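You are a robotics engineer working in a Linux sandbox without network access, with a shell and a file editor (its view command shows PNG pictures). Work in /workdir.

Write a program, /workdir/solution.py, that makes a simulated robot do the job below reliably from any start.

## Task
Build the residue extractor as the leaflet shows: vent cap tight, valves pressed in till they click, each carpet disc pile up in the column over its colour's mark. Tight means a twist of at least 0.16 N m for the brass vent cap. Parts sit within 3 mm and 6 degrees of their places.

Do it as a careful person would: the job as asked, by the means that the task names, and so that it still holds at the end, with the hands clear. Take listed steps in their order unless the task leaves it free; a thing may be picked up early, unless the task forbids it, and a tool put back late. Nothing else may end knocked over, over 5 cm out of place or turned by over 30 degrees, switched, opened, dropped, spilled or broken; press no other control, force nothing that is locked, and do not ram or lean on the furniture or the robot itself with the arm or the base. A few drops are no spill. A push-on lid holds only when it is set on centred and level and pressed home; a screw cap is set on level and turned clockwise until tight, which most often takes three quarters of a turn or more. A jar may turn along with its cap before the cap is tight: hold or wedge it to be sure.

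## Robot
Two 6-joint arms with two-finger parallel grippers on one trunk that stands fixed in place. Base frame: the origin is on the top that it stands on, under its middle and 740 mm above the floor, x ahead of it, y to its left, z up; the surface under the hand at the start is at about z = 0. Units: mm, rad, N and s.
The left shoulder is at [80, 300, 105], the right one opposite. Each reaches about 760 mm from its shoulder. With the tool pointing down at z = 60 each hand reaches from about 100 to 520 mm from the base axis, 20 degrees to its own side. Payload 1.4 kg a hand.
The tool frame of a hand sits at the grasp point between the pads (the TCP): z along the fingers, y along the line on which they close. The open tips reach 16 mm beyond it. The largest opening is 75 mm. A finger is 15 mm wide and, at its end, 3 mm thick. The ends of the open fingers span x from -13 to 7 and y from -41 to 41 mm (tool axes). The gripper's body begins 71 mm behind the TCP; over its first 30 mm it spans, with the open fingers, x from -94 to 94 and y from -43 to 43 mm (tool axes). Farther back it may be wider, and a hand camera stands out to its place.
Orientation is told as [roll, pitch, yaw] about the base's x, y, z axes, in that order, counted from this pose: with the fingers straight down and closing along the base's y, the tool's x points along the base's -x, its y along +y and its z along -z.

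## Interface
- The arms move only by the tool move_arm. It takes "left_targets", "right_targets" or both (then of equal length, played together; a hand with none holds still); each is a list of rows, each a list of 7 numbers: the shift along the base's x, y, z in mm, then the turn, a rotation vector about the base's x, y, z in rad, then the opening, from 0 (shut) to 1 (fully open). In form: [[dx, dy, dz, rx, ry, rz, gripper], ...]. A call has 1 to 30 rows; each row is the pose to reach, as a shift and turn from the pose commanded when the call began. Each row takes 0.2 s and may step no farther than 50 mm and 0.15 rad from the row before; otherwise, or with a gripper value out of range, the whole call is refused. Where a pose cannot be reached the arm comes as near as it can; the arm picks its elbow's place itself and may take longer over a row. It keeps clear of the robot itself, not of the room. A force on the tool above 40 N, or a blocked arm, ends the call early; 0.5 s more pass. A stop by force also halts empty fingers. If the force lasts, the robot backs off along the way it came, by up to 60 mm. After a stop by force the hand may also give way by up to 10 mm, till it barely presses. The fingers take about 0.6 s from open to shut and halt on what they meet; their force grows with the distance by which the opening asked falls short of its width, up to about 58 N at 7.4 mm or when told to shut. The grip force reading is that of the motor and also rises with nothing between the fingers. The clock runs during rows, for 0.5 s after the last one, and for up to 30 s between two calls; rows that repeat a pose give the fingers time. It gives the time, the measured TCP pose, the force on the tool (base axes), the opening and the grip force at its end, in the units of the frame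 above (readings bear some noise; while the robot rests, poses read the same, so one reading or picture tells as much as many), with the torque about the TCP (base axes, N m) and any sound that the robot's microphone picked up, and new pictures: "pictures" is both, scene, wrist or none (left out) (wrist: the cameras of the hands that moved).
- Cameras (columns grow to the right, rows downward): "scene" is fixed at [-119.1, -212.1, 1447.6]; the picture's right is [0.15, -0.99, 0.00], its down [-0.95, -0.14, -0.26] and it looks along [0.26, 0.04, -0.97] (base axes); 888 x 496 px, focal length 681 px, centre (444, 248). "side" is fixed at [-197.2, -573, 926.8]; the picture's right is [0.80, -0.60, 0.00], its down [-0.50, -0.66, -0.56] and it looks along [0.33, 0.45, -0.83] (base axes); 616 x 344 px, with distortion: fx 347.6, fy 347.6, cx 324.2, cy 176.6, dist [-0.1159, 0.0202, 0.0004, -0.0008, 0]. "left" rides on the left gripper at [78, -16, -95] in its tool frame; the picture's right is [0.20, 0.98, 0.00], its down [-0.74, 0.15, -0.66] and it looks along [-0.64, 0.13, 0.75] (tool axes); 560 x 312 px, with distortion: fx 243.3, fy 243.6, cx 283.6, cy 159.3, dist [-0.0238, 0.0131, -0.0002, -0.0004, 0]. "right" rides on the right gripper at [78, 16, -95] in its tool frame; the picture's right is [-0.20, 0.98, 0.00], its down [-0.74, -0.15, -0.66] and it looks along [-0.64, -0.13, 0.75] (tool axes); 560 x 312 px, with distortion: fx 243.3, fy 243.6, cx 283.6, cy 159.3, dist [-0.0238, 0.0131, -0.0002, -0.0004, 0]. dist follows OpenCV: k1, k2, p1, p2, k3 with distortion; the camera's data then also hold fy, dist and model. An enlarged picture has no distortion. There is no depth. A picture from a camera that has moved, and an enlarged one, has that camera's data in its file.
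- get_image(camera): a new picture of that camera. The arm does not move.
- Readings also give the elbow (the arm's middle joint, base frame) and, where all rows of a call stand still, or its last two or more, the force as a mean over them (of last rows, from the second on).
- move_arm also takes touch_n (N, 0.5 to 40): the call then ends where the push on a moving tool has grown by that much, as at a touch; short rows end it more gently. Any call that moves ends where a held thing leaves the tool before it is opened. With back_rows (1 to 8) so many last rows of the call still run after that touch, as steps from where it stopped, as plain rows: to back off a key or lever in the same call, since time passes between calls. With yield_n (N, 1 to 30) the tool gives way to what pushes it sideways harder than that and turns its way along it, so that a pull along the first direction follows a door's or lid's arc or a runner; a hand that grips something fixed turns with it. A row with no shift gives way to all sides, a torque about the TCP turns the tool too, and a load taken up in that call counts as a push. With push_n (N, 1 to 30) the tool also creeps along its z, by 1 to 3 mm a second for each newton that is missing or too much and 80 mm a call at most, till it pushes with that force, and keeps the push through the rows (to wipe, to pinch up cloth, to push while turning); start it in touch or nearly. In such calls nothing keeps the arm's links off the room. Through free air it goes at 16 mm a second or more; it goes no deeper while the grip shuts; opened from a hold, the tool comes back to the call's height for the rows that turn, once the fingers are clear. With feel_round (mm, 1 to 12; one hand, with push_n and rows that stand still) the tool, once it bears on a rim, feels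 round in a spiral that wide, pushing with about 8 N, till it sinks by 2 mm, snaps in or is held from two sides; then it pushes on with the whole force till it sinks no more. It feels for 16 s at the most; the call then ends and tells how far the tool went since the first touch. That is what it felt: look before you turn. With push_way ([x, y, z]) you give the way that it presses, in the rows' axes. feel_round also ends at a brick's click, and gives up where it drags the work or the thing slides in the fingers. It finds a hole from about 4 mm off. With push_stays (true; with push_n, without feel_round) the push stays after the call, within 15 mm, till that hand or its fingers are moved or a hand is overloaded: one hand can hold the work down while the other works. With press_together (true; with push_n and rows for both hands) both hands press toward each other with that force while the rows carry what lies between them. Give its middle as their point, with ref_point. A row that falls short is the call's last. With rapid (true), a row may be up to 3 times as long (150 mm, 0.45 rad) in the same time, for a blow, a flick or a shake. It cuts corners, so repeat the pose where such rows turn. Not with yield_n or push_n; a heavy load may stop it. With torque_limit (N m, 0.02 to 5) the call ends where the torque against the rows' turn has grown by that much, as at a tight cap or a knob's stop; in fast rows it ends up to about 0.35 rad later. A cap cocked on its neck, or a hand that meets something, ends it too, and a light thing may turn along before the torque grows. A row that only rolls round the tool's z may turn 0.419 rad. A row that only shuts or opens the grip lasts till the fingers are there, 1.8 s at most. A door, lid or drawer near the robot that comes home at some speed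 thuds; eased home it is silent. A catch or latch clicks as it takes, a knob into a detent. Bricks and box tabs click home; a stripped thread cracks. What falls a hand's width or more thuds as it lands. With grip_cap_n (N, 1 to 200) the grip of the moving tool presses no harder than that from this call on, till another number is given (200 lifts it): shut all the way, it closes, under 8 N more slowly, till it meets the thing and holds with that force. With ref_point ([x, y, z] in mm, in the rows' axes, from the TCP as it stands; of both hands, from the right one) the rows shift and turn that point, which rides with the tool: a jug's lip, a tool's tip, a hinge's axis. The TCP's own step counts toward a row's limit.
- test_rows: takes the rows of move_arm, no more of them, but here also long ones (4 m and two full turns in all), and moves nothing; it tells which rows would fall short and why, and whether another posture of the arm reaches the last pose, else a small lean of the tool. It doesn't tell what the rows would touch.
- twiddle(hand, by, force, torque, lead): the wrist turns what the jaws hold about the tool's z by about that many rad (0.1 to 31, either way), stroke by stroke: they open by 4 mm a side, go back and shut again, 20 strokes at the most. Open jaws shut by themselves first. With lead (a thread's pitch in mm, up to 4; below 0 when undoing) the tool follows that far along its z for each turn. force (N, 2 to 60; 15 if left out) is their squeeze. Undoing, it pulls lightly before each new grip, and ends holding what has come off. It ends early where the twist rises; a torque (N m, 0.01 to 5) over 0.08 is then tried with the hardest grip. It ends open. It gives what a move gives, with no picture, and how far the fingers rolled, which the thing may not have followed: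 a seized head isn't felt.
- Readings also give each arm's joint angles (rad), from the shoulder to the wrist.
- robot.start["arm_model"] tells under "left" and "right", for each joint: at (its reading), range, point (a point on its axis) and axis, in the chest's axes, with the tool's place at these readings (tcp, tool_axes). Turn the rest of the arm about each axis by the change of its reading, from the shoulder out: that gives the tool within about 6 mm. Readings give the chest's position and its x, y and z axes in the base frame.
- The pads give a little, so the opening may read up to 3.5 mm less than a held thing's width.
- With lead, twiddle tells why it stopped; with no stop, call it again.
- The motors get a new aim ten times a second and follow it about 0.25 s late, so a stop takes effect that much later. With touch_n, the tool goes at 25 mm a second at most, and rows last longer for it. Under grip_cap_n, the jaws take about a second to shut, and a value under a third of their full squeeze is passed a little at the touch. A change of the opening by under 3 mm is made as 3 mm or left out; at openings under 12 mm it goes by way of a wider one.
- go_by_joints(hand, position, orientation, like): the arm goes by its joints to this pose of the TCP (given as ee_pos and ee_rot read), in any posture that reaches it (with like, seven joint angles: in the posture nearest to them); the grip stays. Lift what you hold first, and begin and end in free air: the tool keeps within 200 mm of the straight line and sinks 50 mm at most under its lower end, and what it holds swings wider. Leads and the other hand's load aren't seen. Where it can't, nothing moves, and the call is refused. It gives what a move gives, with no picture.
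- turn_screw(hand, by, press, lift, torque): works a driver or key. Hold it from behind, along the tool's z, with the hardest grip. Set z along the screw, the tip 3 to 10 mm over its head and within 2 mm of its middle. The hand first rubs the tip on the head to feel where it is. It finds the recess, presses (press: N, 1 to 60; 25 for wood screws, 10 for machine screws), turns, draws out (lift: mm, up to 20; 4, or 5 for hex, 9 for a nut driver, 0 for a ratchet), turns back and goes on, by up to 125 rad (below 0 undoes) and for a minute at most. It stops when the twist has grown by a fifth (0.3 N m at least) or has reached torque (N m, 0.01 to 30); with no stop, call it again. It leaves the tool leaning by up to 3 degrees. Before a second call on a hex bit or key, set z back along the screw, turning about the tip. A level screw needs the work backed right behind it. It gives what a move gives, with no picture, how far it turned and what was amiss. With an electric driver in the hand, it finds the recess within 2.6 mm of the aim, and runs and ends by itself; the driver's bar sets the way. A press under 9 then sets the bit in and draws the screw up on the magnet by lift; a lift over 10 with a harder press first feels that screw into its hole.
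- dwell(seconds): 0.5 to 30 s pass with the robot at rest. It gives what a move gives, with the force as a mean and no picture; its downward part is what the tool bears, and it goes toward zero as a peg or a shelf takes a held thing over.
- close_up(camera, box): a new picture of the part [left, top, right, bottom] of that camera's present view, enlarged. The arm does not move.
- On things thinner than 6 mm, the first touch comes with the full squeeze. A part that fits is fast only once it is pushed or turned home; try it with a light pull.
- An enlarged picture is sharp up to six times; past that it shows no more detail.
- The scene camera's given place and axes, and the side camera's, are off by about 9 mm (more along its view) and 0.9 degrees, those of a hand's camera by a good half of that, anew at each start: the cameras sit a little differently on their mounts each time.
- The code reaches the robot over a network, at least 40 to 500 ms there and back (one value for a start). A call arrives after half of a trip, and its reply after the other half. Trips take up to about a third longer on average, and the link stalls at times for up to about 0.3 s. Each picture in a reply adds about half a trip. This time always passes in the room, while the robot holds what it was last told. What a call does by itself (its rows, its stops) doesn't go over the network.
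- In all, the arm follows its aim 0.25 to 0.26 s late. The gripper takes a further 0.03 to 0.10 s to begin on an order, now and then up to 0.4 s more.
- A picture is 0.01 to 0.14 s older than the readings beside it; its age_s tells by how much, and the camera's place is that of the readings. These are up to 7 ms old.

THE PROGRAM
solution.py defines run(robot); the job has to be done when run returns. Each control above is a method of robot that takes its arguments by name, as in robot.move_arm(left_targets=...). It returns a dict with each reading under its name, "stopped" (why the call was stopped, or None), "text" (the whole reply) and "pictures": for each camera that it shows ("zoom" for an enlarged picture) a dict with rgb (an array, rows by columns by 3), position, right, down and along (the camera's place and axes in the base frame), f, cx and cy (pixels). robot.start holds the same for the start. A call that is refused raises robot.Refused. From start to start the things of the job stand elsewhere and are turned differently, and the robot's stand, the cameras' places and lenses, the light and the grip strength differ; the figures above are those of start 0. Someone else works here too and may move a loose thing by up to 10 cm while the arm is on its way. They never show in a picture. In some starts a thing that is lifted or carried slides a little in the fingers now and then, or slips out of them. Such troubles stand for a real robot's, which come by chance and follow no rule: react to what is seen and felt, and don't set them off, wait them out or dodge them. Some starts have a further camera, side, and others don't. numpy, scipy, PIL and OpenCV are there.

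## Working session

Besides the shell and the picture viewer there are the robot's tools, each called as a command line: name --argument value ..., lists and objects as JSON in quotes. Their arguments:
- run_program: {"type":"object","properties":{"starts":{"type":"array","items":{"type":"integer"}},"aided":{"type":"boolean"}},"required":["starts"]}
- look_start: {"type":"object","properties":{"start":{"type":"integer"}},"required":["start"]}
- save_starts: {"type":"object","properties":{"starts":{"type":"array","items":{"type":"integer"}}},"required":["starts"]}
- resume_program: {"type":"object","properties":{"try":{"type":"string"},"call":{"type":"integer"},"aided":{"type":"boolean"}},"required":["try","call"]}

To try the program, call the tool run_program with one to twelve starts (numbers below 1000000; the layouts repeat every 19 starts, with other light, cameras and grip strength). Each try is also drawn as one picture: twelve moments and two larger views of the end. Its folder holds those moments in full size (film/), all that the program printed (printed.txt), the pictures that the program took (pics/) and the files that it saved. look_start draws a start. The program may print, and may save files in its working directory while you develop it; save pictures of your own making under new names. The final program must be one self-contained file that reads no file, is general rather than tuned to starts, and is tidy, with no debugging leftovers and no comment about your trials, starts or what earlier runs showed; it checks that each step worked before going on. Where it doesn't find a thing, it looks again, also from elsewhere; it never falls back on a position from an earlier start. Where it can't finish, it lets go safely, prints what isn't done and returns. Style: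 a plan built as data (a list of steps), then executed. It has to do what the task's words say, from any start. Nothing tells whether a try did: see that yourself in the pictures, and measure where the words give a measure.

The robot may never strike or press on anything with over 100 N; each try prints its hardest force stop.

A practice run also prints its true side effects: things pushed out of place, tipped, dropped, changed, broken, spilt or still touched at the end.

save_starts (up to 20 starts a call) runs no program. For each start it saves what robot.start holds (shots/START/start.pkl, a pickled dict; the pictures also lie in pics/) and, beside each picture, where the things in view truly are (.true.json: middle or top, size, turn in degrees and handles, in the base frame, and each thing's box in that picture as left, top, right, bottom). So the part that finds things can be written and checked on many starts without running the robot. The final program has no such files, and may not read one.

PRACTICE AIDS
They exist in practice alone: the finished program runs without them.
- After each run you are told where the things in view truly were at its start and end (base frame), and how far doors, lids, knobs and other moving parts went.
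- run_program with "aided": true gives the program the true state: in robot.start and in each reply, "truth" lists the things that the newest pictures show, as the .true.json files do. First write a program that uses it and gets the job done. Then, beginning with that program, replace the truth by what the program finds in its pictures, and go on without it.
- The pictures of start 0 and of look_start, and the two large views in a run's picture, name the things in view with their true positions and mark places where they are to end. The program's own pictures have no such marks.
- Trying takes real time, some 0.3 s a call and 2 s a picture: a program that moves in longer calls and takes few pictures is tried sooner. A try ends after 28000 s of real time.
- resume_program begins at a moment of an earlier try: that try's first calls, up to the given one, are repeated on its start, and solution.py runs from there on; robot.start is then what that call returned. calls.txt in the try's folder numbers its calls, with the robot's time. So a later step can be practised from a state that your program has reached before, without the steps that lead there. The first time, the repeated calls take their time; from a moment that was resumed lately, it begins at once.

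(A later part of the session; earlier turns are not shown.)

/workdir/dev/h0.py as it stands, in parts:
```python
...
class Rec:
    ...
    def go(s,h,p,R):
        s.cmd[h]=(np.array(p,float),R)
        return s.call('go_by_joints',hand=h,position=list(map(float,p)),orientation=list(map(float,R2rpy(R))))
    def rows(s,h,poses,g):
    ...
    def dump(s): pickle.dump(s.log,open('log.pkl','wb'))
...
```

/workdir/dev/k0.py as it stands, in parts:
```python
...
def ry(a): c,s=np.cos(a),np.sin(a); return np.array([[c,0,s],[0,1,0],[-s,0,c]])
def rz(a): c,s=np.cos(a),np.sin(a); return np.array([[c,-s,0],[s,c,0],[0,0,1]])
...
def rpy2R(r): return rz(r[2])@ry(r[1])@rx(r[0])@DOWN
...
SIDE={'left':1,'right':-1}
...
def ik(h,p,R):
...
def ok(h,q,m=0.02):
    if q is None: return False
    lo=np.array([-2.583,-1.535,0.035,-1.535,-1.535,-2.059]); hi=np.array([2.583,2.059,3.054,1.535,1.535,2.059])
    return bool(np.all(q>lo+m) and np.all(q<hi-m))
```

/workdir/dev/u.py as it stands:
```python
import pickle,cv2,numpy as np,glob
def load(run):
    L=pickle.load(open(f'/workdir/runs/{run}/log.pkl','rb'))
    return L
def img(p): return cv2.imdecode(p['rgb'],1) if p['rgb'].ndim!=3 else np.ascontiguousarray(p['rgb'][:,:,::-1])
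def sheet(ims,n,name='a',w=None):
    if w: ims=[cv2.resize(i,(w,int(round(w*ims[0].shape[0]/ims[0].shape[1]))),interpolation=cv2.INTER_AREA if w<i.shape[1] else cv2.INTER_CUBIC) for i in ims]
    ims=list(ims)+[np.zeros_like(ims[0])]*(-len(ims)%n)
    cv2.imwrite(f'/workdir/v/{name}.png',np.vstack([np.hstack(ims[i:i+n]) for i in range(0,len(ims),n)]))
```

View /workdir/v/a.png

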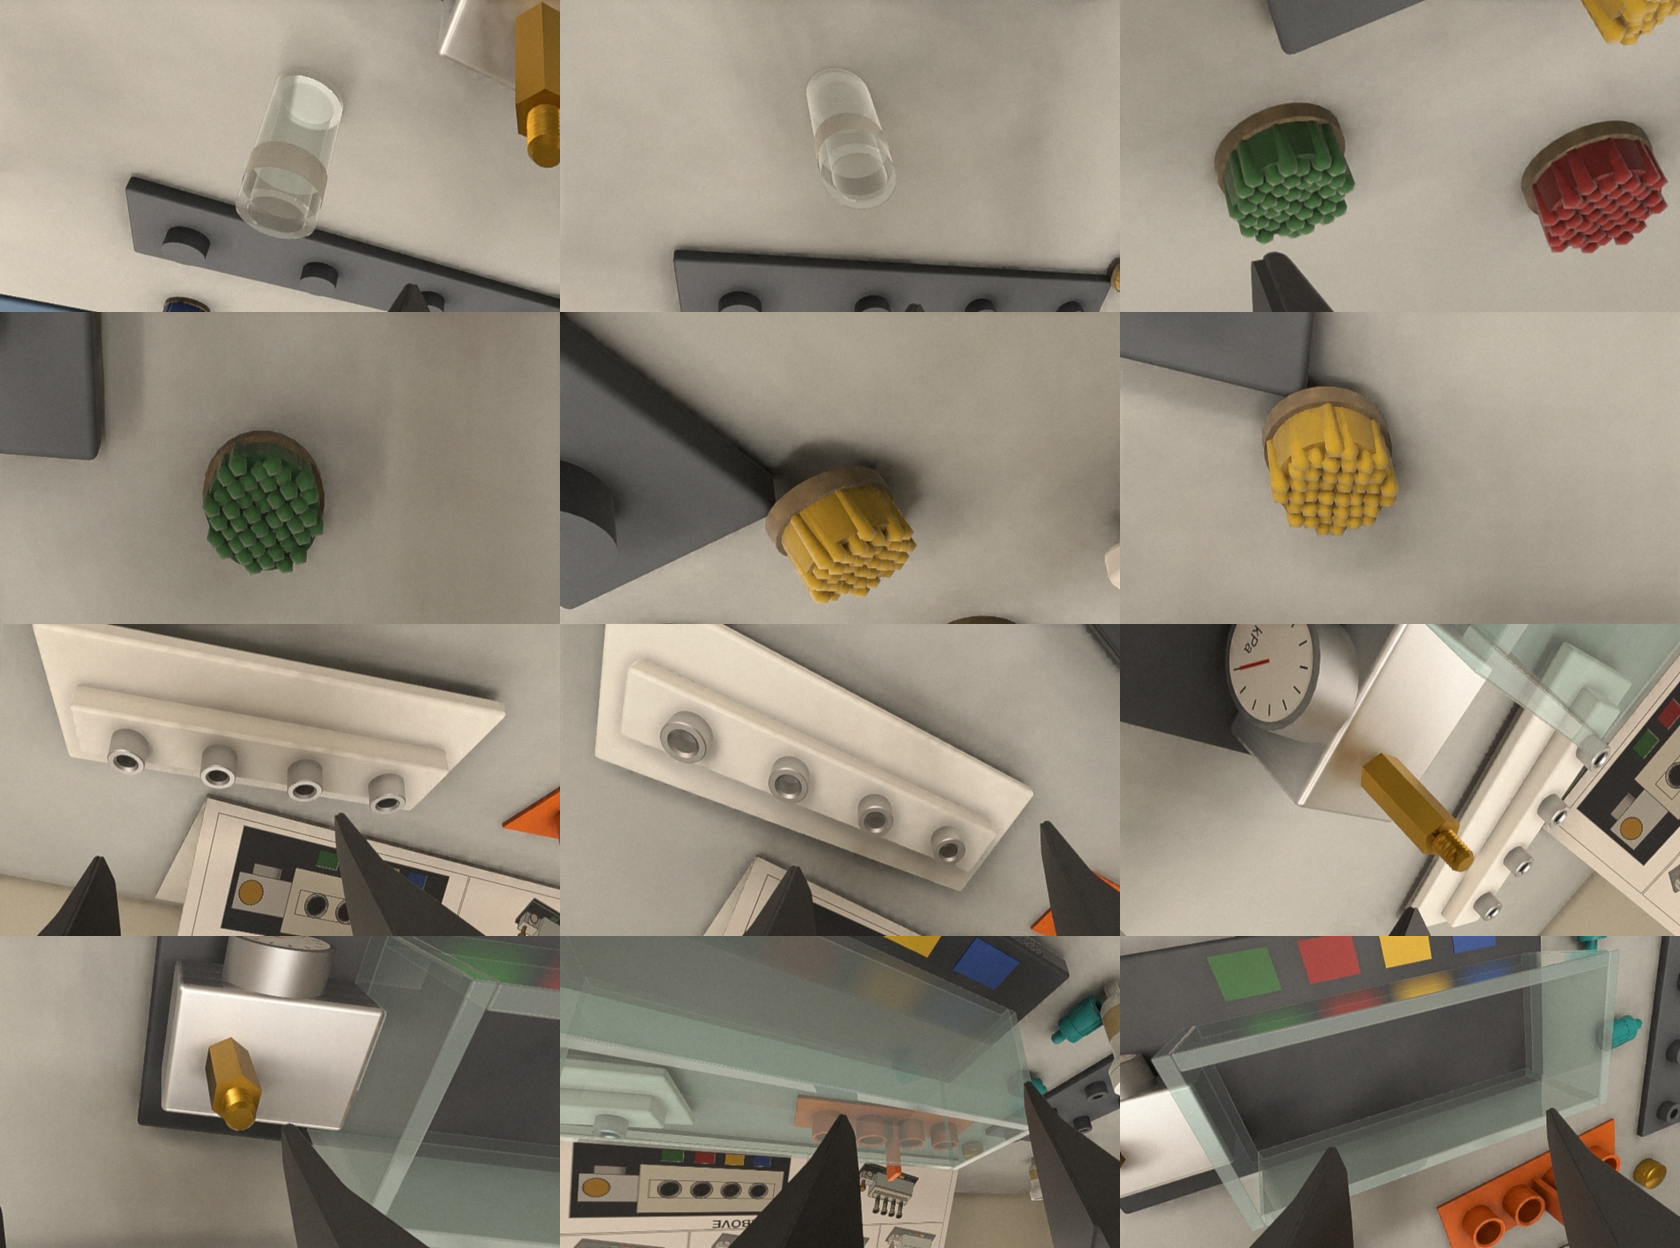

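View /workdir/v/b.png

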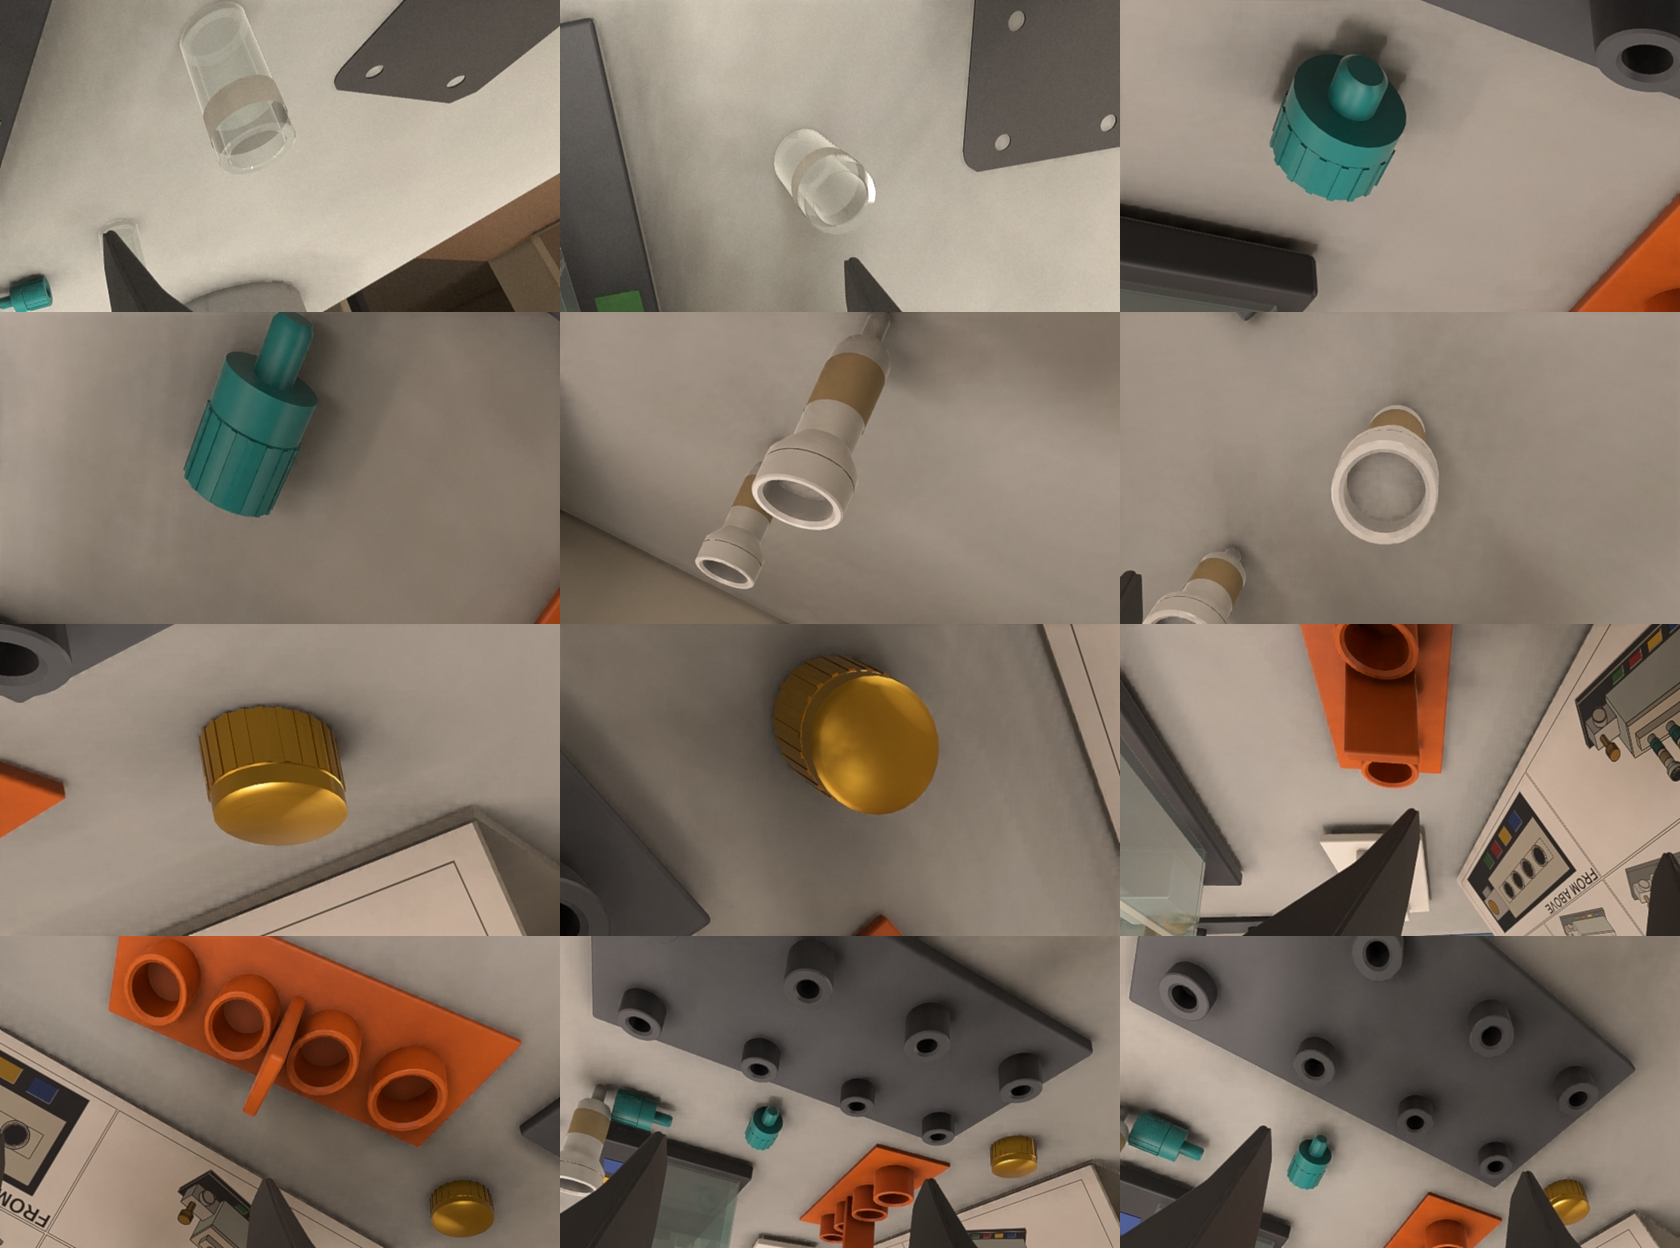

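```bash
cd /workdir/dev; cat > boxfit.py <<'E'
from u import *
from h0 import *
from scipy.optimize import least_squares
import sys
A=np.linspace(0,2*np.pi,24,endpoint=False)
def rev(pr): return np.vstack([np.c_[r*np.cos(A),r*np.sin(A),z+0*A] for r,z in pr])
def box(a,b,z0,z1): return np.array([[x*a/2,y*b/2,z] for x in(-1,1) for y in(-1,1) for z in(z0,z1)])
def pts(t):
    n=t['name']; c=np.array(t['centre'])
    if 'disc' in n and t['tilt']==0: return rev([(10.5,0),(10.5,3),(9.7,13)])+[c[0],c[1],0]
    if 'vial' in n and 'rack' not in n: return rev([(11,0),(11,56)])+[c[0],c[1],0]
    if 'column' in n: return rev([(3,0),(9,14),(14.5,55),(14.5,67)])+[c[0],c[1],0]
    if 'rack' in n: return np.vstack([box(178,60,0,4),box(5,30,0,62)])@rz(np.radians(t['yaw'])).T+[c[0],c[1],0]
def project(X,C,M,p):
    c=(X-C)@M; x=c[:,:2]/c[:,2:]
    if 'dist' in p: r2=(x*x).sum(1,keepdims=True); x=x*(1+p['dist'][0]*r2+p['dist'][1]*r2*r2)
    return x*p['f']+[p['cx'],p['cy']]
for run in sys.argv[1:]:
  L=load(run)
  for h in SIDE:
    D=[]
    for m,k,r,c in L[3:]:
        if m=='move_arm' and h in r['pictures']:
            p=r['pictures'][h]; q=ik(h,np.array(r[h+'_ee_pos']),rpy2R(r[h+'_ee_rot']))
            O=[(pts(t),np.array(t['box'])) for t in r['truth'] if 'box' in t and pts(t) is not None]
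            if not D: print([t for t in r['truth'] if len(t)>6][:2])
            D.append((q,p,O))
    print(sum(len(d[2]) for d in D))
E
python3 boxfit.py 003_start0; ls ../runs/003_start0/pics | head; python3 -c "
from u import *
L=load('004_start0'); print([t for t in L[22][2]['truth'] if len(t)>6]); print(L[22][2]['text'])"
```

```text
[]
0
[]
0
000_left.json
000_left.png
000_right.json
000_right.png
000_scene.json
000_scene.png
000_side.json
000_side.png
003_right.json
003_right.png
[]
2.25 times; it has an f, cx and cy of its own
```

```bash
cd /workdir/dev; cat > v0.py <<'E'
from h0 import *
from u import *
def frame(R=None,p=(0,0,0)):
    T=np.eye(4); T[:3,3]=p
    if R is not None: T[:3,:3]=R
    return T
def inv(T): return frame(T[:3,:3].T,-T[:3,:3].T@T[:3,3])
def ap(T,X): return np.asarray(X,float)@T[:3,:3].T+T[:3,3]
def ex(x): return frame(cv2.Rodrigues(np.array(x[3:6],float))[0],x[:3])
def lg(T): return np.r_[T[:3,3],Rot.from_matrix(T[:3,:3]).as_rotvec()]
class View:
    def __init__(s,p):
        im=img(p); s.f=p['f']; s.c=np.array([p['cx'],p['cy']])-.5; s.h,s.w=im.shape[:2]
        if 'dist' in p:
            K=np.array([[s.f,0,s.c[0]],[0,p['fy'],s.c[1]],[0,0,1]]); K2=K.copy(); K2[1,1]=s.f
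            m=cv2.initUndistortRectifyMap(K,np.array(p['dist']),None,K2,(s.w,s.h),cv2.CV_32FC1); im=cv2.remap(im,*m,cv2.INTER_CUBIC,borderMode=cv2.BORDER_REPLICATE)
        s.im=im; M=np.c_[p['right'],p['down'],p['along']]; u,_,v=np.linalg.svd(M); s.T0=frame(u@v,p['position'])
        s.g=cv2.GaussianBlur(im.astype(np.float32),(0,0),.8); s.fields={}; s.mask=None
    def px(s,c): return c[...,:2]/c[...,2:]*s.f+s.c
    def field(s,sig):
        if sig not in s.fields:
            g=cv2.GaussianBlur(s.g,(0,0),sig*.6); gx=cv2.Sobel(g,-1,1,0,scale=1/8); gy=cv2.Sobel(g,-1,0,1,scale=1/8)
            a=(gx*gx).mean(2); b=(gy*gy).mean(2); c=(gx*gy).mean(2); n=a+b+(1.5/sig**.5)**2
            s.fields[sig]=cv2.GaussianBlur(np.dstack([(a-b)/n,2*c/n]),(0,0),sig*.5)
        return s.fields[sig]
class Shape:
    def __init__(s): s.segs=[]; s.rings=[]; s.sides=[]; s.boxes=[]; s.tubes=[]
    def loop(s,P): s.segs+=[(P[i-1],P[i]) for i in range(len(P))]; return s
    def rect(s,x0,x1,y0,y1,z): return s.loop([(x0,y0,z),(x1,y0,z),(x1,y1,z),(x0,y1,z)])
    def box(s,x0,x1,y0,y1,z0,z1,solid=True,foot=True):
        s.rect(x0,x1,y0,y1,z1)
        if foot: s.rect(x0,x1,y0,y1,z0)
        s.segs+=[((x,y,z0),(x,y,z1)) for x in(x0,x1) for y in(y0,y1)]
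        if solid: s.boxes.append((x0,x1,y0,y1,z0,z1))
        return s
    def lathe(s,prof,rings,at=(0,0),bore=0,solid=True):
        for (r0,z0),(r1,z1) in zip(prof,prof[1:]):
            if z1>z0+1e-6:
                s.sides.append((*at,r0,z0,r1,z1))
                if solid: s.tubes.append((*at,r0,z0,r1,z1,bore))
        s.rings+=[(*at,r,z) for r,z in rings]; return s
    def hides(s,X,C):
        d=C-X; d/=np.linalg.norm(d,axis=1,keepdims=True); hid=np.zeros(len(X),bool); m=.25
        for b in s.boxes:
            lo=(np.array(b[0::2])+m-X)/(d+1e-12); hi=(np.array(b[1::2])-m-X)/(d+1e-12)
            hid|=np.maximum(np.minimum(lo,hi).max(1),0)<np.maximum(lo,hi).min(1)
        if s.tubes:
            P=X[:,None]+d[:,None]*STEPS[:,None]
            for x,y,r0,z0,r1,z1,ri in s.tubes:
                r=np.hypot(P[...,0]-x,P[...,1]-y); z=P[...,2]
                hid|=((z>z0+.02)&(z<z1-.02)&(r<r0+(r1-r0)*(z-z0)/(z1-z0)-.08)&(r>=ri*1.02)).any(1)
        return hid
    def edges(s,C,step,like=None):
        X=[];T=[];cnt=[];E=[]; k=iter(like) if like else None
        def num(l): n=next(k) if k else max(2,int(l/step)); cnt.append(n); return (np.arange(n)[:,None]+.5)/n
        def seg(a,b):
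            a=np.array(a,float);b=np.array(b,float); t=num(np.linalg.norm(b-a)); X.append(a+(b-a)*t); T.append((b-a)/np.linalg.norm(b-a)+0*t)
        for a,b in s.segs: seg(a,b)
        for x,y,r,z in s.rings:
            t=num(2*np.pi*r)[:,0]*2*np.pi; X.append(np.c_[x+r*np.cos(t),y+r*np.sin(t),z+0*t]); T.append(np.c_[-np.sin(t),np.cos(t),0*t])
        for x,y,r0,z0,r1,z1 in s.sides:
            c=(r0-(r1-r0)/(z1-z0)*(z0-C[2]))/max(np.hypot(C[0]-x,C[1]-y),1e-6)
            if abs(c)<.98:
                for sg in(-1,1):
                    a=np.arctan2(C[1]-y,C[0]-x)+sg*np.arccos(c); seg((x+r0*np.cos(a),y+r0*np.sin(a),z0),(x+r1*np.cos(a),y+r1*np.sin(a),z1))
        return np.vstack(X),np.vstack(T),cnt
STEPS=np.cumsum(np.linspace(.4,4,36))
def samples(v,shape,T,px=5,others=()):
    C=inv(T)[:3,3]; step=max(px*max(T[2,3],60)/v.f,.5)
    X,D,cnt=shape.edges(C,step); c=ap(T,X); ok=(c[:,2]>20); c[~ok,2]=20
    u=v.px(c); t=v.px(c+D@T[:3,:3].T*step)-u; l=np.linalg.norm(t,axis=1)+1e-9
    ok&=(u>3).all(1)&(u<[v.w-4,v.h-4]).all(1)&(l>.25*px)
    i=np.flatnonzero(ok); ok[i]&=~shape.hides(X[i],C)
    for sh,To in others:
        i=np.flatnonzero(ok); ok[i]&=~sh.hides(ap(inv(To),c[i]),inv(To)[:3,3])
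    if v.mask is not None: i=np.flatnonzero(ok); ok[i]&=v.mask[u[i,1].astype(int),u[i,0].astype(int)]==0
    return X[ok],u[ok],(np.c_[t[:,1],-t[:,0]]/l[:,None])[ok],(cnt,ok,C,step)
def peaks(v,u,n,L):
    k=np.arange(-L-2,L+3,dtype=np.float32); t=np.c_[-n[:,1],n[:,0]]; P=0
    for o in(-1.5,0,1.5):
        m=((u+t*o)[:,None]+n[:,None]*k[:,None]).astype(np.float32); P=P+cv2.remap(v.g,m,None,cv2.INTER_LINEAR,borderMode=cv2.BORDER_REPLICATE)/3
    G=np.sqrt(((P[:,2:]-P[:,:-2])**2).mean(2))/2; a,b,c=G[:,:-2],G[:,1:-1],G[:,2:]
    F=cv2.remap(v.field(1),(u[:,None]+n[:,None]*k[2:-2,None]).astype(np.float32),None,cv2.INTER_LINEAR)
    al=(F[...,0]*(n[:,0]**2-n[:,1]**2)[:,None]+F[...,1]*(2*n[:,0]*n[:,1])[:,None])/(np.linalg.norm(F,axis=2)+1e-6)
    W=((b>=a)&(b>c))*b*b/(b*b+2.**2)*np.clip(al*2-1,0,1)*(1+.15*np.log1p(b))
    return k[2:-2]+np.clip(.5*(a-c)/(a-2*b+c-1e-6),-.5,.5),W
def match(off,W,at,sig):
    w=W*np.exp(-.5*((off-at[:,None])/sig)**2); w2=w**3
    return (w2*off).sum(1)/(w2.sum(1)+1e-12),np.minimum(w.max(1),1)
def shift_search(v,u,n,R,sig=2):
    F=v.field(sig); R=int(R); F=cv2.copyMakeBorder(F,R,R,R,R,cv2.BORDER_CONSTANT); S=np.zeros((2*R+1,2*R+1),np.float32)
    for (x,y),a,b in zip(np.round(u).astype(int),n[:,0]**2-n[:,1]**2,2*n[:,0]*n[:,1]): S+=F[y:y+2*R+1,x:x+2*R+1]@np.float32([a,b])
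    S/=len(u); y,x=np.unravel_index(S.argmax(),S.shape); return np.array([x-R,y-R]),S.max()
def draw(v,items,scale=1,col=(0,0,255)):
    im=cv2.resize(v.im,None,fx=scale,fy=scale,interpolation=cv2.INTER_CUBIC)
    for sh,T in items:
        for p in samples(v,sh,T,4)[1]: cv2.circle(im,tuple(np.round(((p+.5)*scale-.5)*16).astype(int)),8,col,-1,cv2.LINE_AA,4)
    return im
def campose_fit(v,objs,Tc,R=40,sigs=(8,6,4,3,2,1.5,1,1),prior=(8,.04)):
    """objs: (shape, world pose). Refines the camera pose Tc."""
    T0=Tc
    def allsamp(Tc):
        S=[(ap(To,s[0]),s[1],s[2]) for sh,To in objs for s in [samples(v,sh,inv(Tc)@To)]]
        return [np.vstack(a) for a in zip(*S)]
    X,u,n=allsamp(Tc)
    if len(X)<20: return Tc,0,None
    if R:
        best=None
        for a in (-.06,-.03,0,.03,.06):
            T=Tc@ex([0,0,0,0,0,a]); X,u,n=allsamp(T); k=max(1,len(u)//300); d,s=shift_search(v,u[::k],n[::k],R,3)
            if best is None or s>best[0]: best=(s,T,d,u.mean(0))
        s,T,d,m=best; r=lambda p:np.r_[(p-v.c)/v.f,1]
        Tc=T@frame(Rot.align_vectors([r(m)],[r(m+d)])[0].as_matrix())
    for sig in sigs:
        X,u,n=allsamp(Tc)
        if len(X)<20: return Tc,0,None
        off,W=peaks(v,u,n,int(sig*2.5)+1)
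        for it in range(3):
            c=ap(inv(Tc),X); at=((v.px(c)-u)*n).sum(1); tg,w=match(off,W,at,sig)
            g=v.f/c[:,2:]*np.c_[n,-(n*c[:,:2]).sum(1)/c[:,2]]; J=-np.c_[g,np.cross(c,g)]
            P=np.diag(1/np.repeat(prior,3)**2.); H=(J.T*w)@J/sig**2/4
            Tc=Tc@ex(np.linalg.solve(H+P,(J.T*w)@(tg-at)/sig**2/4-P@lg(inv(T0)@Tc)))
    return Tc,w.mean(),H
E
cat > m0.py <<'E'
from v0 import *
PORTS=(-60,-20,20,60)
P=dict(v_rs=3.5,v_z1=13,v_r1=9,v_z2=20.5,v_r2=9.4,v_h=34,v_ri=4.5,
 c_rs=3.5,c_z1=13,c_z1b=15,c_r=9,c_b0=18,c_b1=36,c_z2=45,c_z3=53,c_R=14.5,c_z4=57,c_h=67,c_ri=12,
 l_a=96,l_b=37,l_z0=8,l_z1=16,l_ba=80,l_bb=12,l_z2=30,l_pr=7,l_pi=4.5,l_h=41,l_p=40,
 r_a=89,r_b=30,r_t=4,r_r=15,r_ri=12,r_z=22,r_ha=2.5,r_hb=15,r_h=62,r_p=40,
 b_x0=-100,b_x1=170,b_y0=-65,b_y1=42,b_t=12,t_a=96,t_b=37,t_h=85,t_w=6,m_y=-51,m_a=13,m_b=9,m_p=40,
 g_x0=97,g_x1=158,g_y0=-21,g_y1=21,g_h=48,s_x=142,s_y=0,s_r=6.5,s_z=76,s_r2=4,s_h=86,
 k_r=13,k_z=11,k_r2=12.5,k_h=14,i_r=11,i_h=56,i_b0=36,i_b1=45,i_ri=9,d_r=10.5,d_t=3,d_h=13,
 p_a=100,p_b=45,p_t=8,p_px=50,p_py=25,p_r=8,p_ri=4,p_h=18)
import os,json
if os.path.exists('/workdir/dev/dims.json'): P.update(json.load(open('/workdir/dev/dims.json')))
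def make(name,P=P):
    p=type('p',(),P); s=Shape()
    if name=='valve': s.lathe([(p.v_rs,2),(p.v_rs,p.v_z1),(p.v_r1,p.v_z1),(p.v_r1,p.v_z2),(p.v_r2,p.v_z2),(p.v_r2,p.v_h)],[(p.v_rs-1.2,0),(p.v_r1,p.v_z1),(p.v_r2,p.v_z2),(p.v_r2,p.v_h),(p.v_ri,p.v_h)])
    if name=='column': s.lathe([(p.c_rs,2),(p.c_rs,p.c_z1),(p.c_r,p.c_z1b),(p.c_r,p.c_z2),(p.c_R,p.c_z3),(p.c_R,p.c_h)],[(p.c_r,p.c_z1b),(p.c_r,p.c_b0),(p.c_r,p.c_b1),(p.c_R,p.c_z4),(p.c_R,p.c_h),(p.c_ri,p.c_h)])
    if name=='lid':
        s.box(-p.l_a,p.l_a,-p.l_b,p.l_b,p.l_z0,p.l_z1).box(-p.l_ba,p.l_ba,-p.l_bb,p.l_bb,p.l_z1,p.l_z2)
        for i in(-1.5,-.5,.5,1.5): s.lathe([(p.l_pr,p.l_z2),(p.l_pr,p.l_h)],[(p.l_pr,p.l_z2),(p.l_pr,p.l_h),(p.l_pi,p.l_h)],(i*p.l_p,0))
    if name=='rack':
        s.box(-p.r_a,p.r_a,-p.r_b,p.r_b,0,p.r_t).box(-p.r_ha,p.r_ha,-p.r_hb,p.r_hb,p.r_t,p.r_h,foot=False)
        for i in(-1.5,-.5,.5,1.5): s.lathe([(p.r_r,p.r_t),(p.r_r,p.r_z)],[(p.r_r,p.r_t),(p.r_r,p.r_z),(p.r_ri,p.r_z)],(i*p.r_p,0))
    if name=='base':
        s.box(p.b_x0,p.b_x1,p.b_y0,p.b_y1,0,p.b_t).box(-p.t_a,p.t_a,-p.t_b,p.t_b,p.b_t,p.t_h,solid=False).rect(-p.t_a+p.t_w,p.t_a-p.t_w,-p.t_b+p.t_w,p.t_b-p.t_w,p.t_h)
        for i in(-1.5,-.5,.5,1.5): s.rect(i*p.m_p-p.m_a,i*p.m_p+p.m_a,p.m_y-p.m_b,p.m_y+p.m_b,p.b_t)
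        s.box(p.g_x0,p.g_x1,p.g_y0,p.g_y1,p.b_t,p.g_h,foot=False)
        s.lathe([(p.s_r,p.g_h),(p.s_r,p.s_z),(p.s_r2,p.s_z),(p.s_r2,p.s_h)],[(p.s_r2-.5,p.s_h)],(p.s_x,p.s_y))
    if name=='cap': s.lathe([(p.k_r,0),(p.k_r,p.k_z),(p.k_r2,p.k_z),(p.k_r2,p.k_h)],[(p.k_r,0),(p.k_r,p.k_z),(p.k_r2,p.k_h)])
    if name=='vial': s.lathe([(p.i_r,0),(p.i_r,p.i_h)],[(p.i_r,0),(p.i_r,p.i_b0),(p.i_r,p.i_b1),(p.i_r,p.i_h),(p.i_ri,p.i_h)],solid=False)
    if name=='disc': s.lathe([(p.d_r,0),(p.d_r,p.d_t),(9.6,p.d_t),(9.6,p.d_h)],[(p.d_r,0),(p.d_r,p.d_t),(9.6,p.d_h-.5)])
    if name=='plate':
        s.box(-p.p_a,p.p_a,-p.p_b,p.p_b,0,p.p_t)
        for i in(-1.5,-.5,.5,1.5):
            for j in(-1,1): s.lathe([(p.p_r,p.p_t),(p.p_r,p.p_h)],[(p.p_r,p.p_h),(p.p_ri,p.p_h)],(i*p.p_px,j*p.p_py))
    return s
def truthpose(t):
    n=t['name'].split()[-1]; c=np.array(t['centre']); R=rz(np.radians(t['yaw']))
    if n=='valve': R=R@ry(np.radians(t['tilt']))
    elif t['tilt']: return None
    return n,frame(R,c-R@[0,0,t['size'][2]/2])
E
cat > t1.py <<'E'
from m0 import *
L=load('004_start0')
tr=L[0][2]['truth']; O=[truthpose(t) for t in tr]; O=[o for o in O if o]
O+=[('base',frame(rz(np.radians(-91)),[285,-103,0])),('cap',frame(None,[455,130,0])),('plate',frame(rz(0),[310,165,0]))]
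V=[View(r['pictures']['zoom']) for m,k,r,c in L if m=='close_up' and k['camera']=='scene']
objs=[(make(n),T) for n,T in O]
Tc=V[0].T0
v=V[0]; Tc,s,H=campose_fit(v,objs[:-3],Tc,R=80); print(lg(inv(v.T0)@Tc),s)
pickle.dump(Tc,open('Tc.pkl','wb'))
sheet([draw(V[i],[(sh,inv(Tc)@T) for sh,T in objs]) for i in (0,4,1,5,6,9)],2)
E
python3 t1.py
```

```text
[-3.25908648e+00  2.79349880e+01  1.37051355e+01  2.93927252e-02
 -6.94653324e-03 -6.22399789e-03] 0.765410125623356
```

View /workdir/v/a.png

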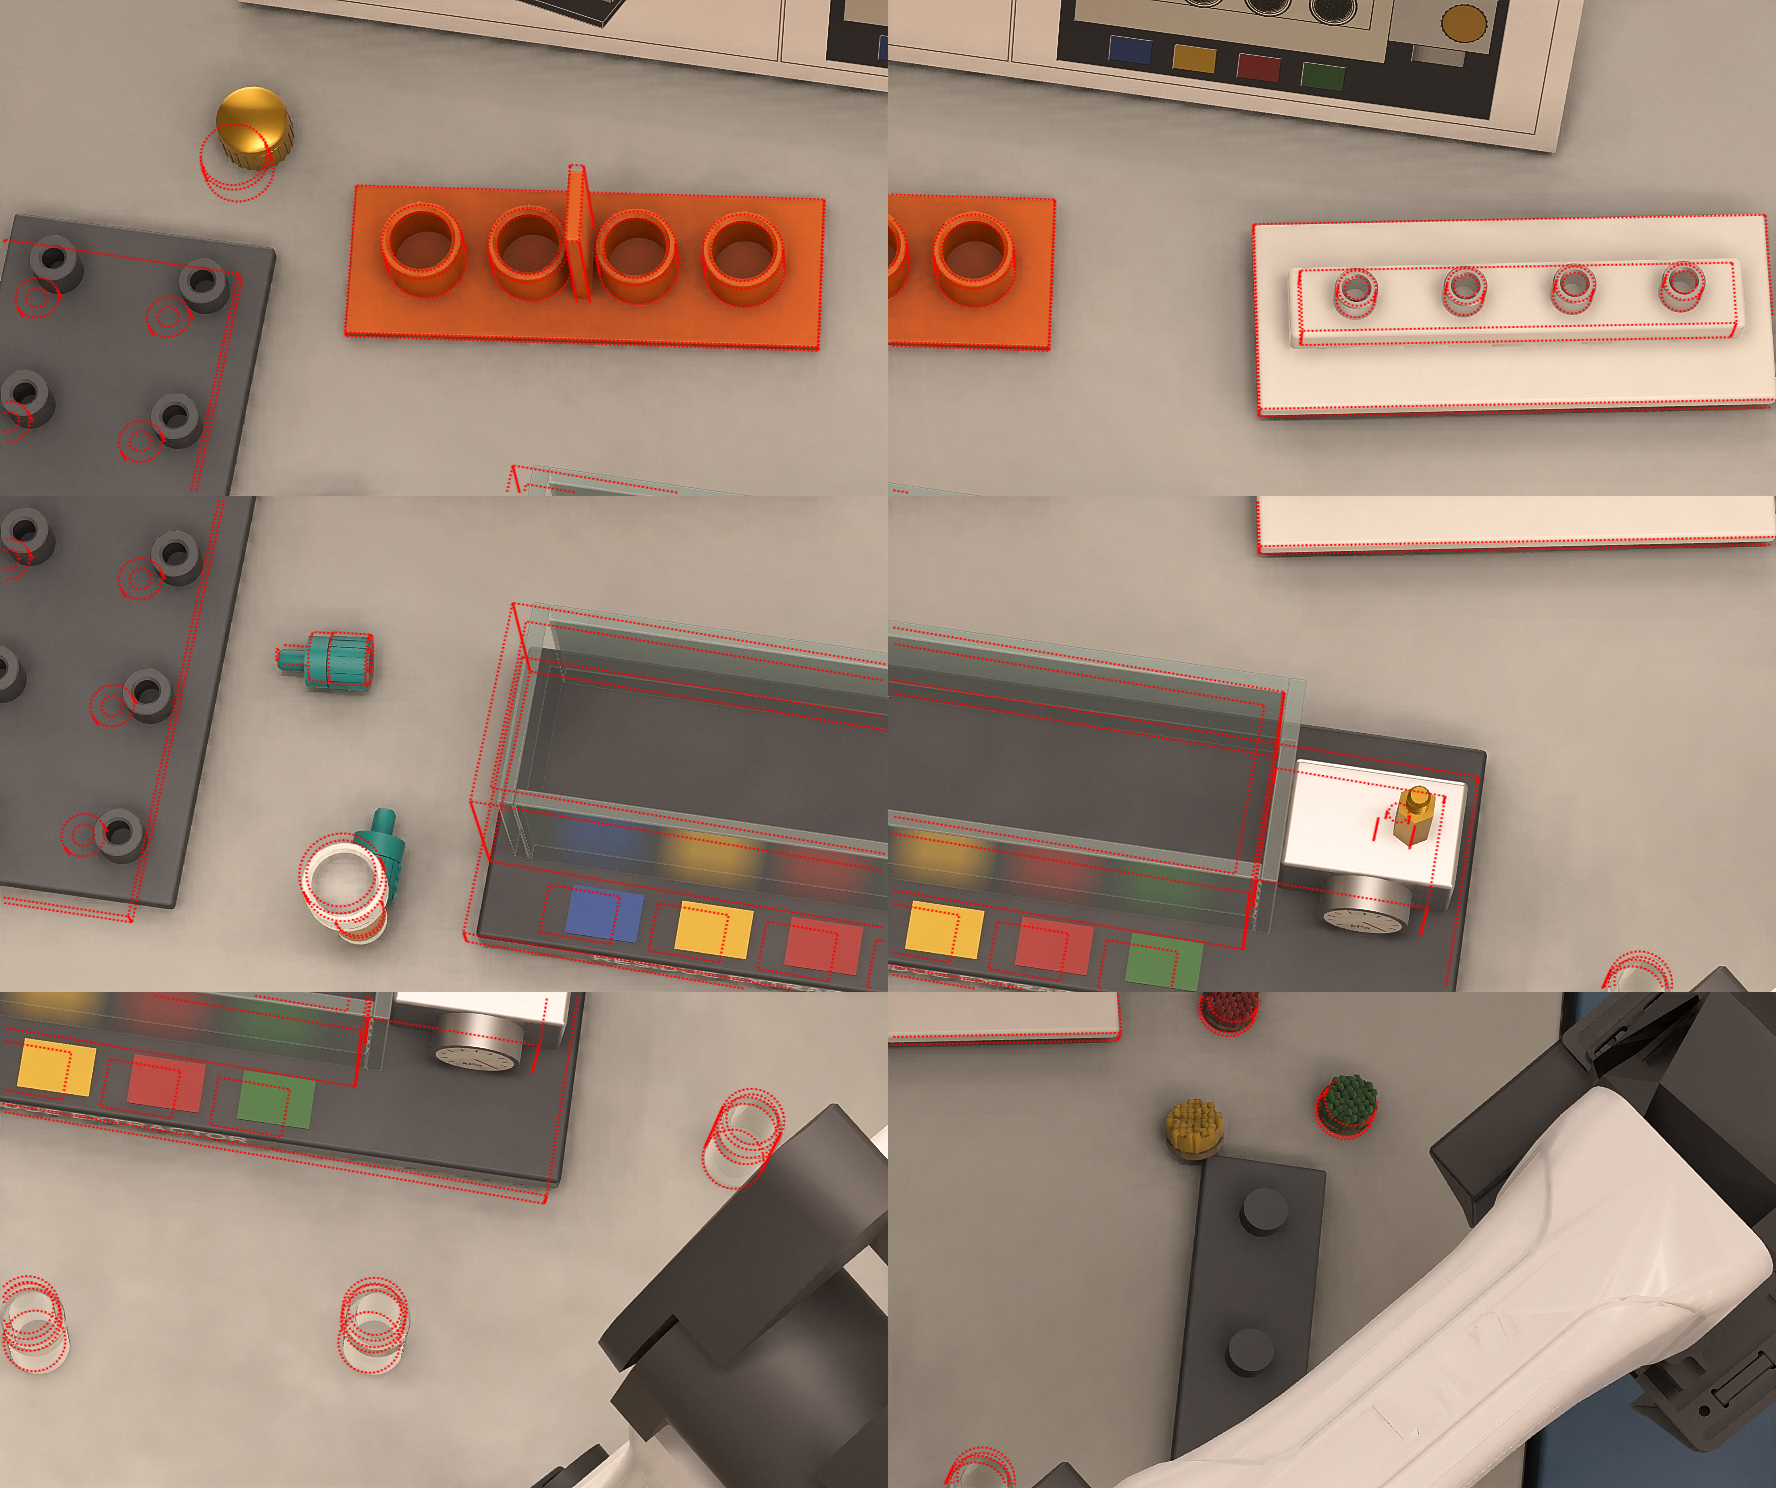

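```bash
cd /workdir/dev; cat > ba.py <<'E'
from m0 import *
import m0,sys
PRE={'valve':'v_','column':'c_','lid':'l_','rack':'r_','base':('b_','t_','m_','g_','s_'),'cap':'k_','vial':'i_','disc':'d_','plate':'p_'}
FIX=dict(l_a=.2,l_b=.2,l_h=.3,r_a=.2,r_b=.2,r_h=.3,l_p=.02,r_p=.02,m_p=.02,c_h=.3,c_R=.15,i_r=.15,i_h=.3,v_h=.3,d_r=.2,d_h=.3,v_r2=.15)
def ba(views,cams,objs,sigs,dimsig=2,verbose=True):
    """views: (View, cam index); cams: [T,T0,sigma6]; objs: [name,T,T0,sigma6]"""
    keys=list(P); P0=dict(P); nc=len(cams); no=len(objs); N=6*nc+6*no+len(keys); io=6*nc; ik_=io+6*no
    for sig in sigs:
        H=np.zeros((N,N)); b=np.zeros(N); shapes={n:make(n) for n in PRE}; sc={}
        dsh={n:[(k,make(n,{**P,k:P[k]+.01})) for k in keys if k.startswith(PRE[n])] for n in PRE} if dimsig else None
        for vi,(v,ci) in enumerate(views):
            Ti=inv(cams[ci][0]); rel=[(shapes[o[0]],Ti@o[1]) for o in objs]
            for oi,(n,To,_,_) in enumerate(objs):
                T=Ti@To
                if T[2,3]<30: continue
                u0=v.px(T[:3,3]); m=(130 if n in('lid','rack','base','plate') else 50)*v.f/T[2,3]*1.5
                if (u0<-m).any() or (u0>[v.w+m,v.h+m]).any(): continue
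                X,u,nn,(cnt,ok,C,step)=samples(v,shapes[n],T,6)
                if len(X)<12: continue
                s=sig*(max(1,v.f/T[2,3]/3) if sig>1.2 else 1)
                off,W=peaks(v,u,nn,int(s*2.5)+1); tg,w=match(off,W,np.zeros(len(u)),s); sc.setdefault(vi,[]).append(w)
                c=ap(T,X); g=v.f/c[:,2:]*np.c_[nn,-(nn*c[:,:2]).sum(1)/c[:,2]]; go=g@T[:3,:3]
                J=[-np.c_[g,np.cross(c,g)],np.c_[go,np.cross(X,go)]]; idx=list(range(6*ci,6*ci+6))+list(range(io+6*oi,io+6*oi+6))
                if dimsig:
                    for k,sh in dsh[n]:
                        try: X2=sh.edges(C,step,cnt)[0][ok]
                        except Exception: continue
                        J.append((((X2-X)/.01)*go).sum(1,keepdims=True)); idx.append(ik_+keys.index(k))
                J=np.hstack(J); w=w/s**2/4; H[np.ix_(idx,idx)]+=(J.T*w)@J; b[idx]+=(J.T*w)@tg
        for i,(T,T0,s) in enumerate(cams+[o[1:] for o in objs]):
            j=np.arange(6*i,6*i+6); w=1/np.array(s)**2; H[j,j]+=w; b[j]-=w*lg(inv(T0)@T)
        for i,k in enumerate(keys): w=1/FIX.get(k,dimsig or 1)**2; H[ik_+i,ik_+i]+=w; b[ik_+i]-=w*(P[k]-P0[k])
        x=np.linalg.solve(H,b)
        for i,c in enumerate(cams): c[0]=c[0]@ex(x[6*i:6*i+6])
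        for i,o in enumerate(objs): o[1]=o[1]@ex(x[io+6*i:io+6*i+6])
        for i,k in enumerate(keys): P[k]+=x[ik_+i]
        if verbose: print(sig,round(np.mean(np.concatenate(sum(sc.values(),[]))),3),end='; ',flush=True)
    return {k:np.concatenate(a).mean() for k,a in sc.items()},np.linalg.inv(H)
def fingermask(h):
    m=np.zeros((312,560),np.uint8)
    pl={'right':[(85,312),(88,285),(120,235),(200,130),(222,130),(232,258),(275,258),(280,276),(385,262),(368,200),(340,105),(352,103),(400,160),(450,190),(488,228),(445,275),(455,312)],
        'left':[(0,250),(100,190),(190,105),(203,108),(200,170),(172,260),(168,312),(265,312),(268,288),(326,288),(330,200),(340,130),(352,130),(440,235),(480,312),(0,312)]}[h]
    cv2.fillPoly(m,[np.array(pl)],1); return cv2.dilate(m,np.ones((9,9)))
def handview(h,p):
    v=View(p); k=v.f/243.3; v.mask=cv2.warpAffine(fingermask(h),np.array([[k,0,v.c[0]-283.1*k],[0,k,v.c[1]-158.8*k]]),(v.w,v.h),flags=0); return v
E
cat > t2.py <<'E'
from ba import *
L=load('004_start0')
tr=L[0][2]['truth']; O=[truthpose(t) for t in tr]; O=[o for o in O if o]
objs=[[n,T,T,[.3,.3,.02,1e-4,1e-4,.005 if n in('lid','rack') else 1e-4] if n!='valve' else [.3,.3,.3,.005,.005,1e-4]] for n,T in O]
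P.update(l_ba=83,l_bb=13,b_x0=-102,b_x1=166,b_y0=-66,b_y1=46,g_x0=97,g_x1=158,g_y0=-20,g_y1=22,g_h=50,t_h=88,s_z=80,s_h=92,s_x=142,m_y=-52,p_a=105,p_b=46,p_px=55,p_py=27,k_h=17,k_z=13,k_r=14,k_r2=13.5,r_hb=14)
objs+=[[n,T,T,[8,8,.02,1e-4,1e-4,.05 if n!='cap' else 1e-4]] for n,T in [('base',frame(rz(np.radians(-90)),[288,-110,0])),('cap',frame(None,[469,124,0])),('plate',frame(rz(np.radians(-2)),[320,156,0]))]]
V=[View(r['pictures']['zoom']) for m,k,r,c in L if m=='close_up' and k['camera']=='scene']
cams=[[pickle.load(open('Tc.pkl','rb')),V[0].T0,[9,9,12,.012,.012,.012]]]
views=[(v,0) for v in V]
ba(views,cams,objs[:-3],[8,6,4,3,2,1.5],0)
ba(views,cams,objs,[8,8,8,6,6,4,4,3],0)
ba(views,cams,objs,[6,6,4,4,3,3,2,2,1.5,1],2)
print(np.round(lg(inv(cams[0][1])@cams[0][0]),3))
for o in objs[-3:]: print(o[0],np.round(lg(o[1]),3))
print({k:round(float(x),1) for k,x in P.items()})
pickle.dump((cams,objs,P),open('st0.pkl','wb'))
Tc=cams[0][0]
sheet([draw(V[i],[(make(o[0]),inv(Tc)@o[1]) for o in objs]) for i in (0,4,1,5)],2)
E
time python3 t2.py
```

```text
8 0.895; 6 0.908; 4 0.894; 3 0.872; 2 0.809; 1.5 0.743; 8 0.891; 8 0.909; 8 0.918; 6 0.907; 6 0.907; 4 0.875; 4 0.875; 3 0.842; 6 0.904; 6 0.919; 4 0.909; 4 0.914; 3 0.901; 3 0.904; 2 0.876; 2 0.88; 1.5 0.853; 1 0.796; [-6.9270e+00 -1.0896e+01  1.1092e+01  4.0000e-03 -5.0000e-03 -1.0000e-03]
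base [ 2.92440e+02 -1.09465e+02  1.00000e-03  0.00000e+00 -0.00000e+00
 -1.57100e+00]
cap [469.257 124.61    0.     -0.      0.     -0.   ]
plate [ 3.20734e+02  1.57590e+02 -0.00000e+00  0.00000e+00 -0.00000e+00
  1.60000e-02]
{'v_rs': 3.9, 'v_z1': 11.1, 'v_r1': 9.3, 'v_z2': 19.0, 'v_r2': 9.6, 'v_h': 34.2, 'v_ri': 7.1, 'c_rs': 3.5, 'c_z1': 13.0, 'c_z1b': 15.9, 'c_r': 9.3, 'c_b0': 17.6, 'c_b1': 36.0, 'c_z2': 45.0, 'c_z3': 53.0, 'c_R': 14.4, 'c_z4': 55.3, 'c_h': 67.0, 'c_ri': 11.2, 'l_a': 96.0, 'l_b': 36.8, 'l_z0': 7.3, 'l_z1': 13.0, 'l_ba': 83.3, 'l_bb': 13.7, 'l_z2': 27.4, 'l_pr': 7.7, 'l_pi': 5.4, 'l_h': 41.1, 'l_p': 40.0, 'r_a': 89.0, 'r_b': 29.7, 'r_t': 3.1, 'r_r': 14.7, 'r_ri': 11.5, 'r_z': 24.8, 'r_ha': 2.7, 'r_hb': 13.6, 'r_h': 62.0, 'r_p': 40.0, 'b_x0': -105.4, 'b_x1': 165.9, 'b_y0': -67.2, 'b_y1': 43.7, 'b_t': 6.4, 't_a': 96.4, 't_b': 36.9, 't_h': 80.6, 't_w': 5.8, 'm_y': -52.9, 'm_a': 13.2, 'm_b': 9.1, 'm_p': 40.0, 'g_x0': 96.6, 'g_x1': 158.6, 'g_y0': -20.9, 'g_y1': 17.8, 'g_h': 48.5, 's_x': 140.6, 's_y': -1.5, 's_r': 6.4, 's_z': 80.0, 's_r2': 3.9, 's_h': 91.5, 'k_r': 13.6, 'k_z': 16.6, 'k_r2': 13.4, 'k_h': 16.9, 'i_r': 11.0, 'i_h': 55.9, 'i_b0': 36.4, 'i_b1': 47.7, 'i_ri': 8.2, 'd_r': 10.5, 'd_t': 0.2, 'd_h': 12.9, 'p_a': 102.4, 'p_b': 49.6, 'p_t': 4.6, 'p_px': 55.0, 'p_py': 27.8, 'p_r': 8.9, 'p_ri': 5.4, 'p_h': 14.1}
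real	0m5.821s
user	0m8.214s
sys	0m0.136s
```

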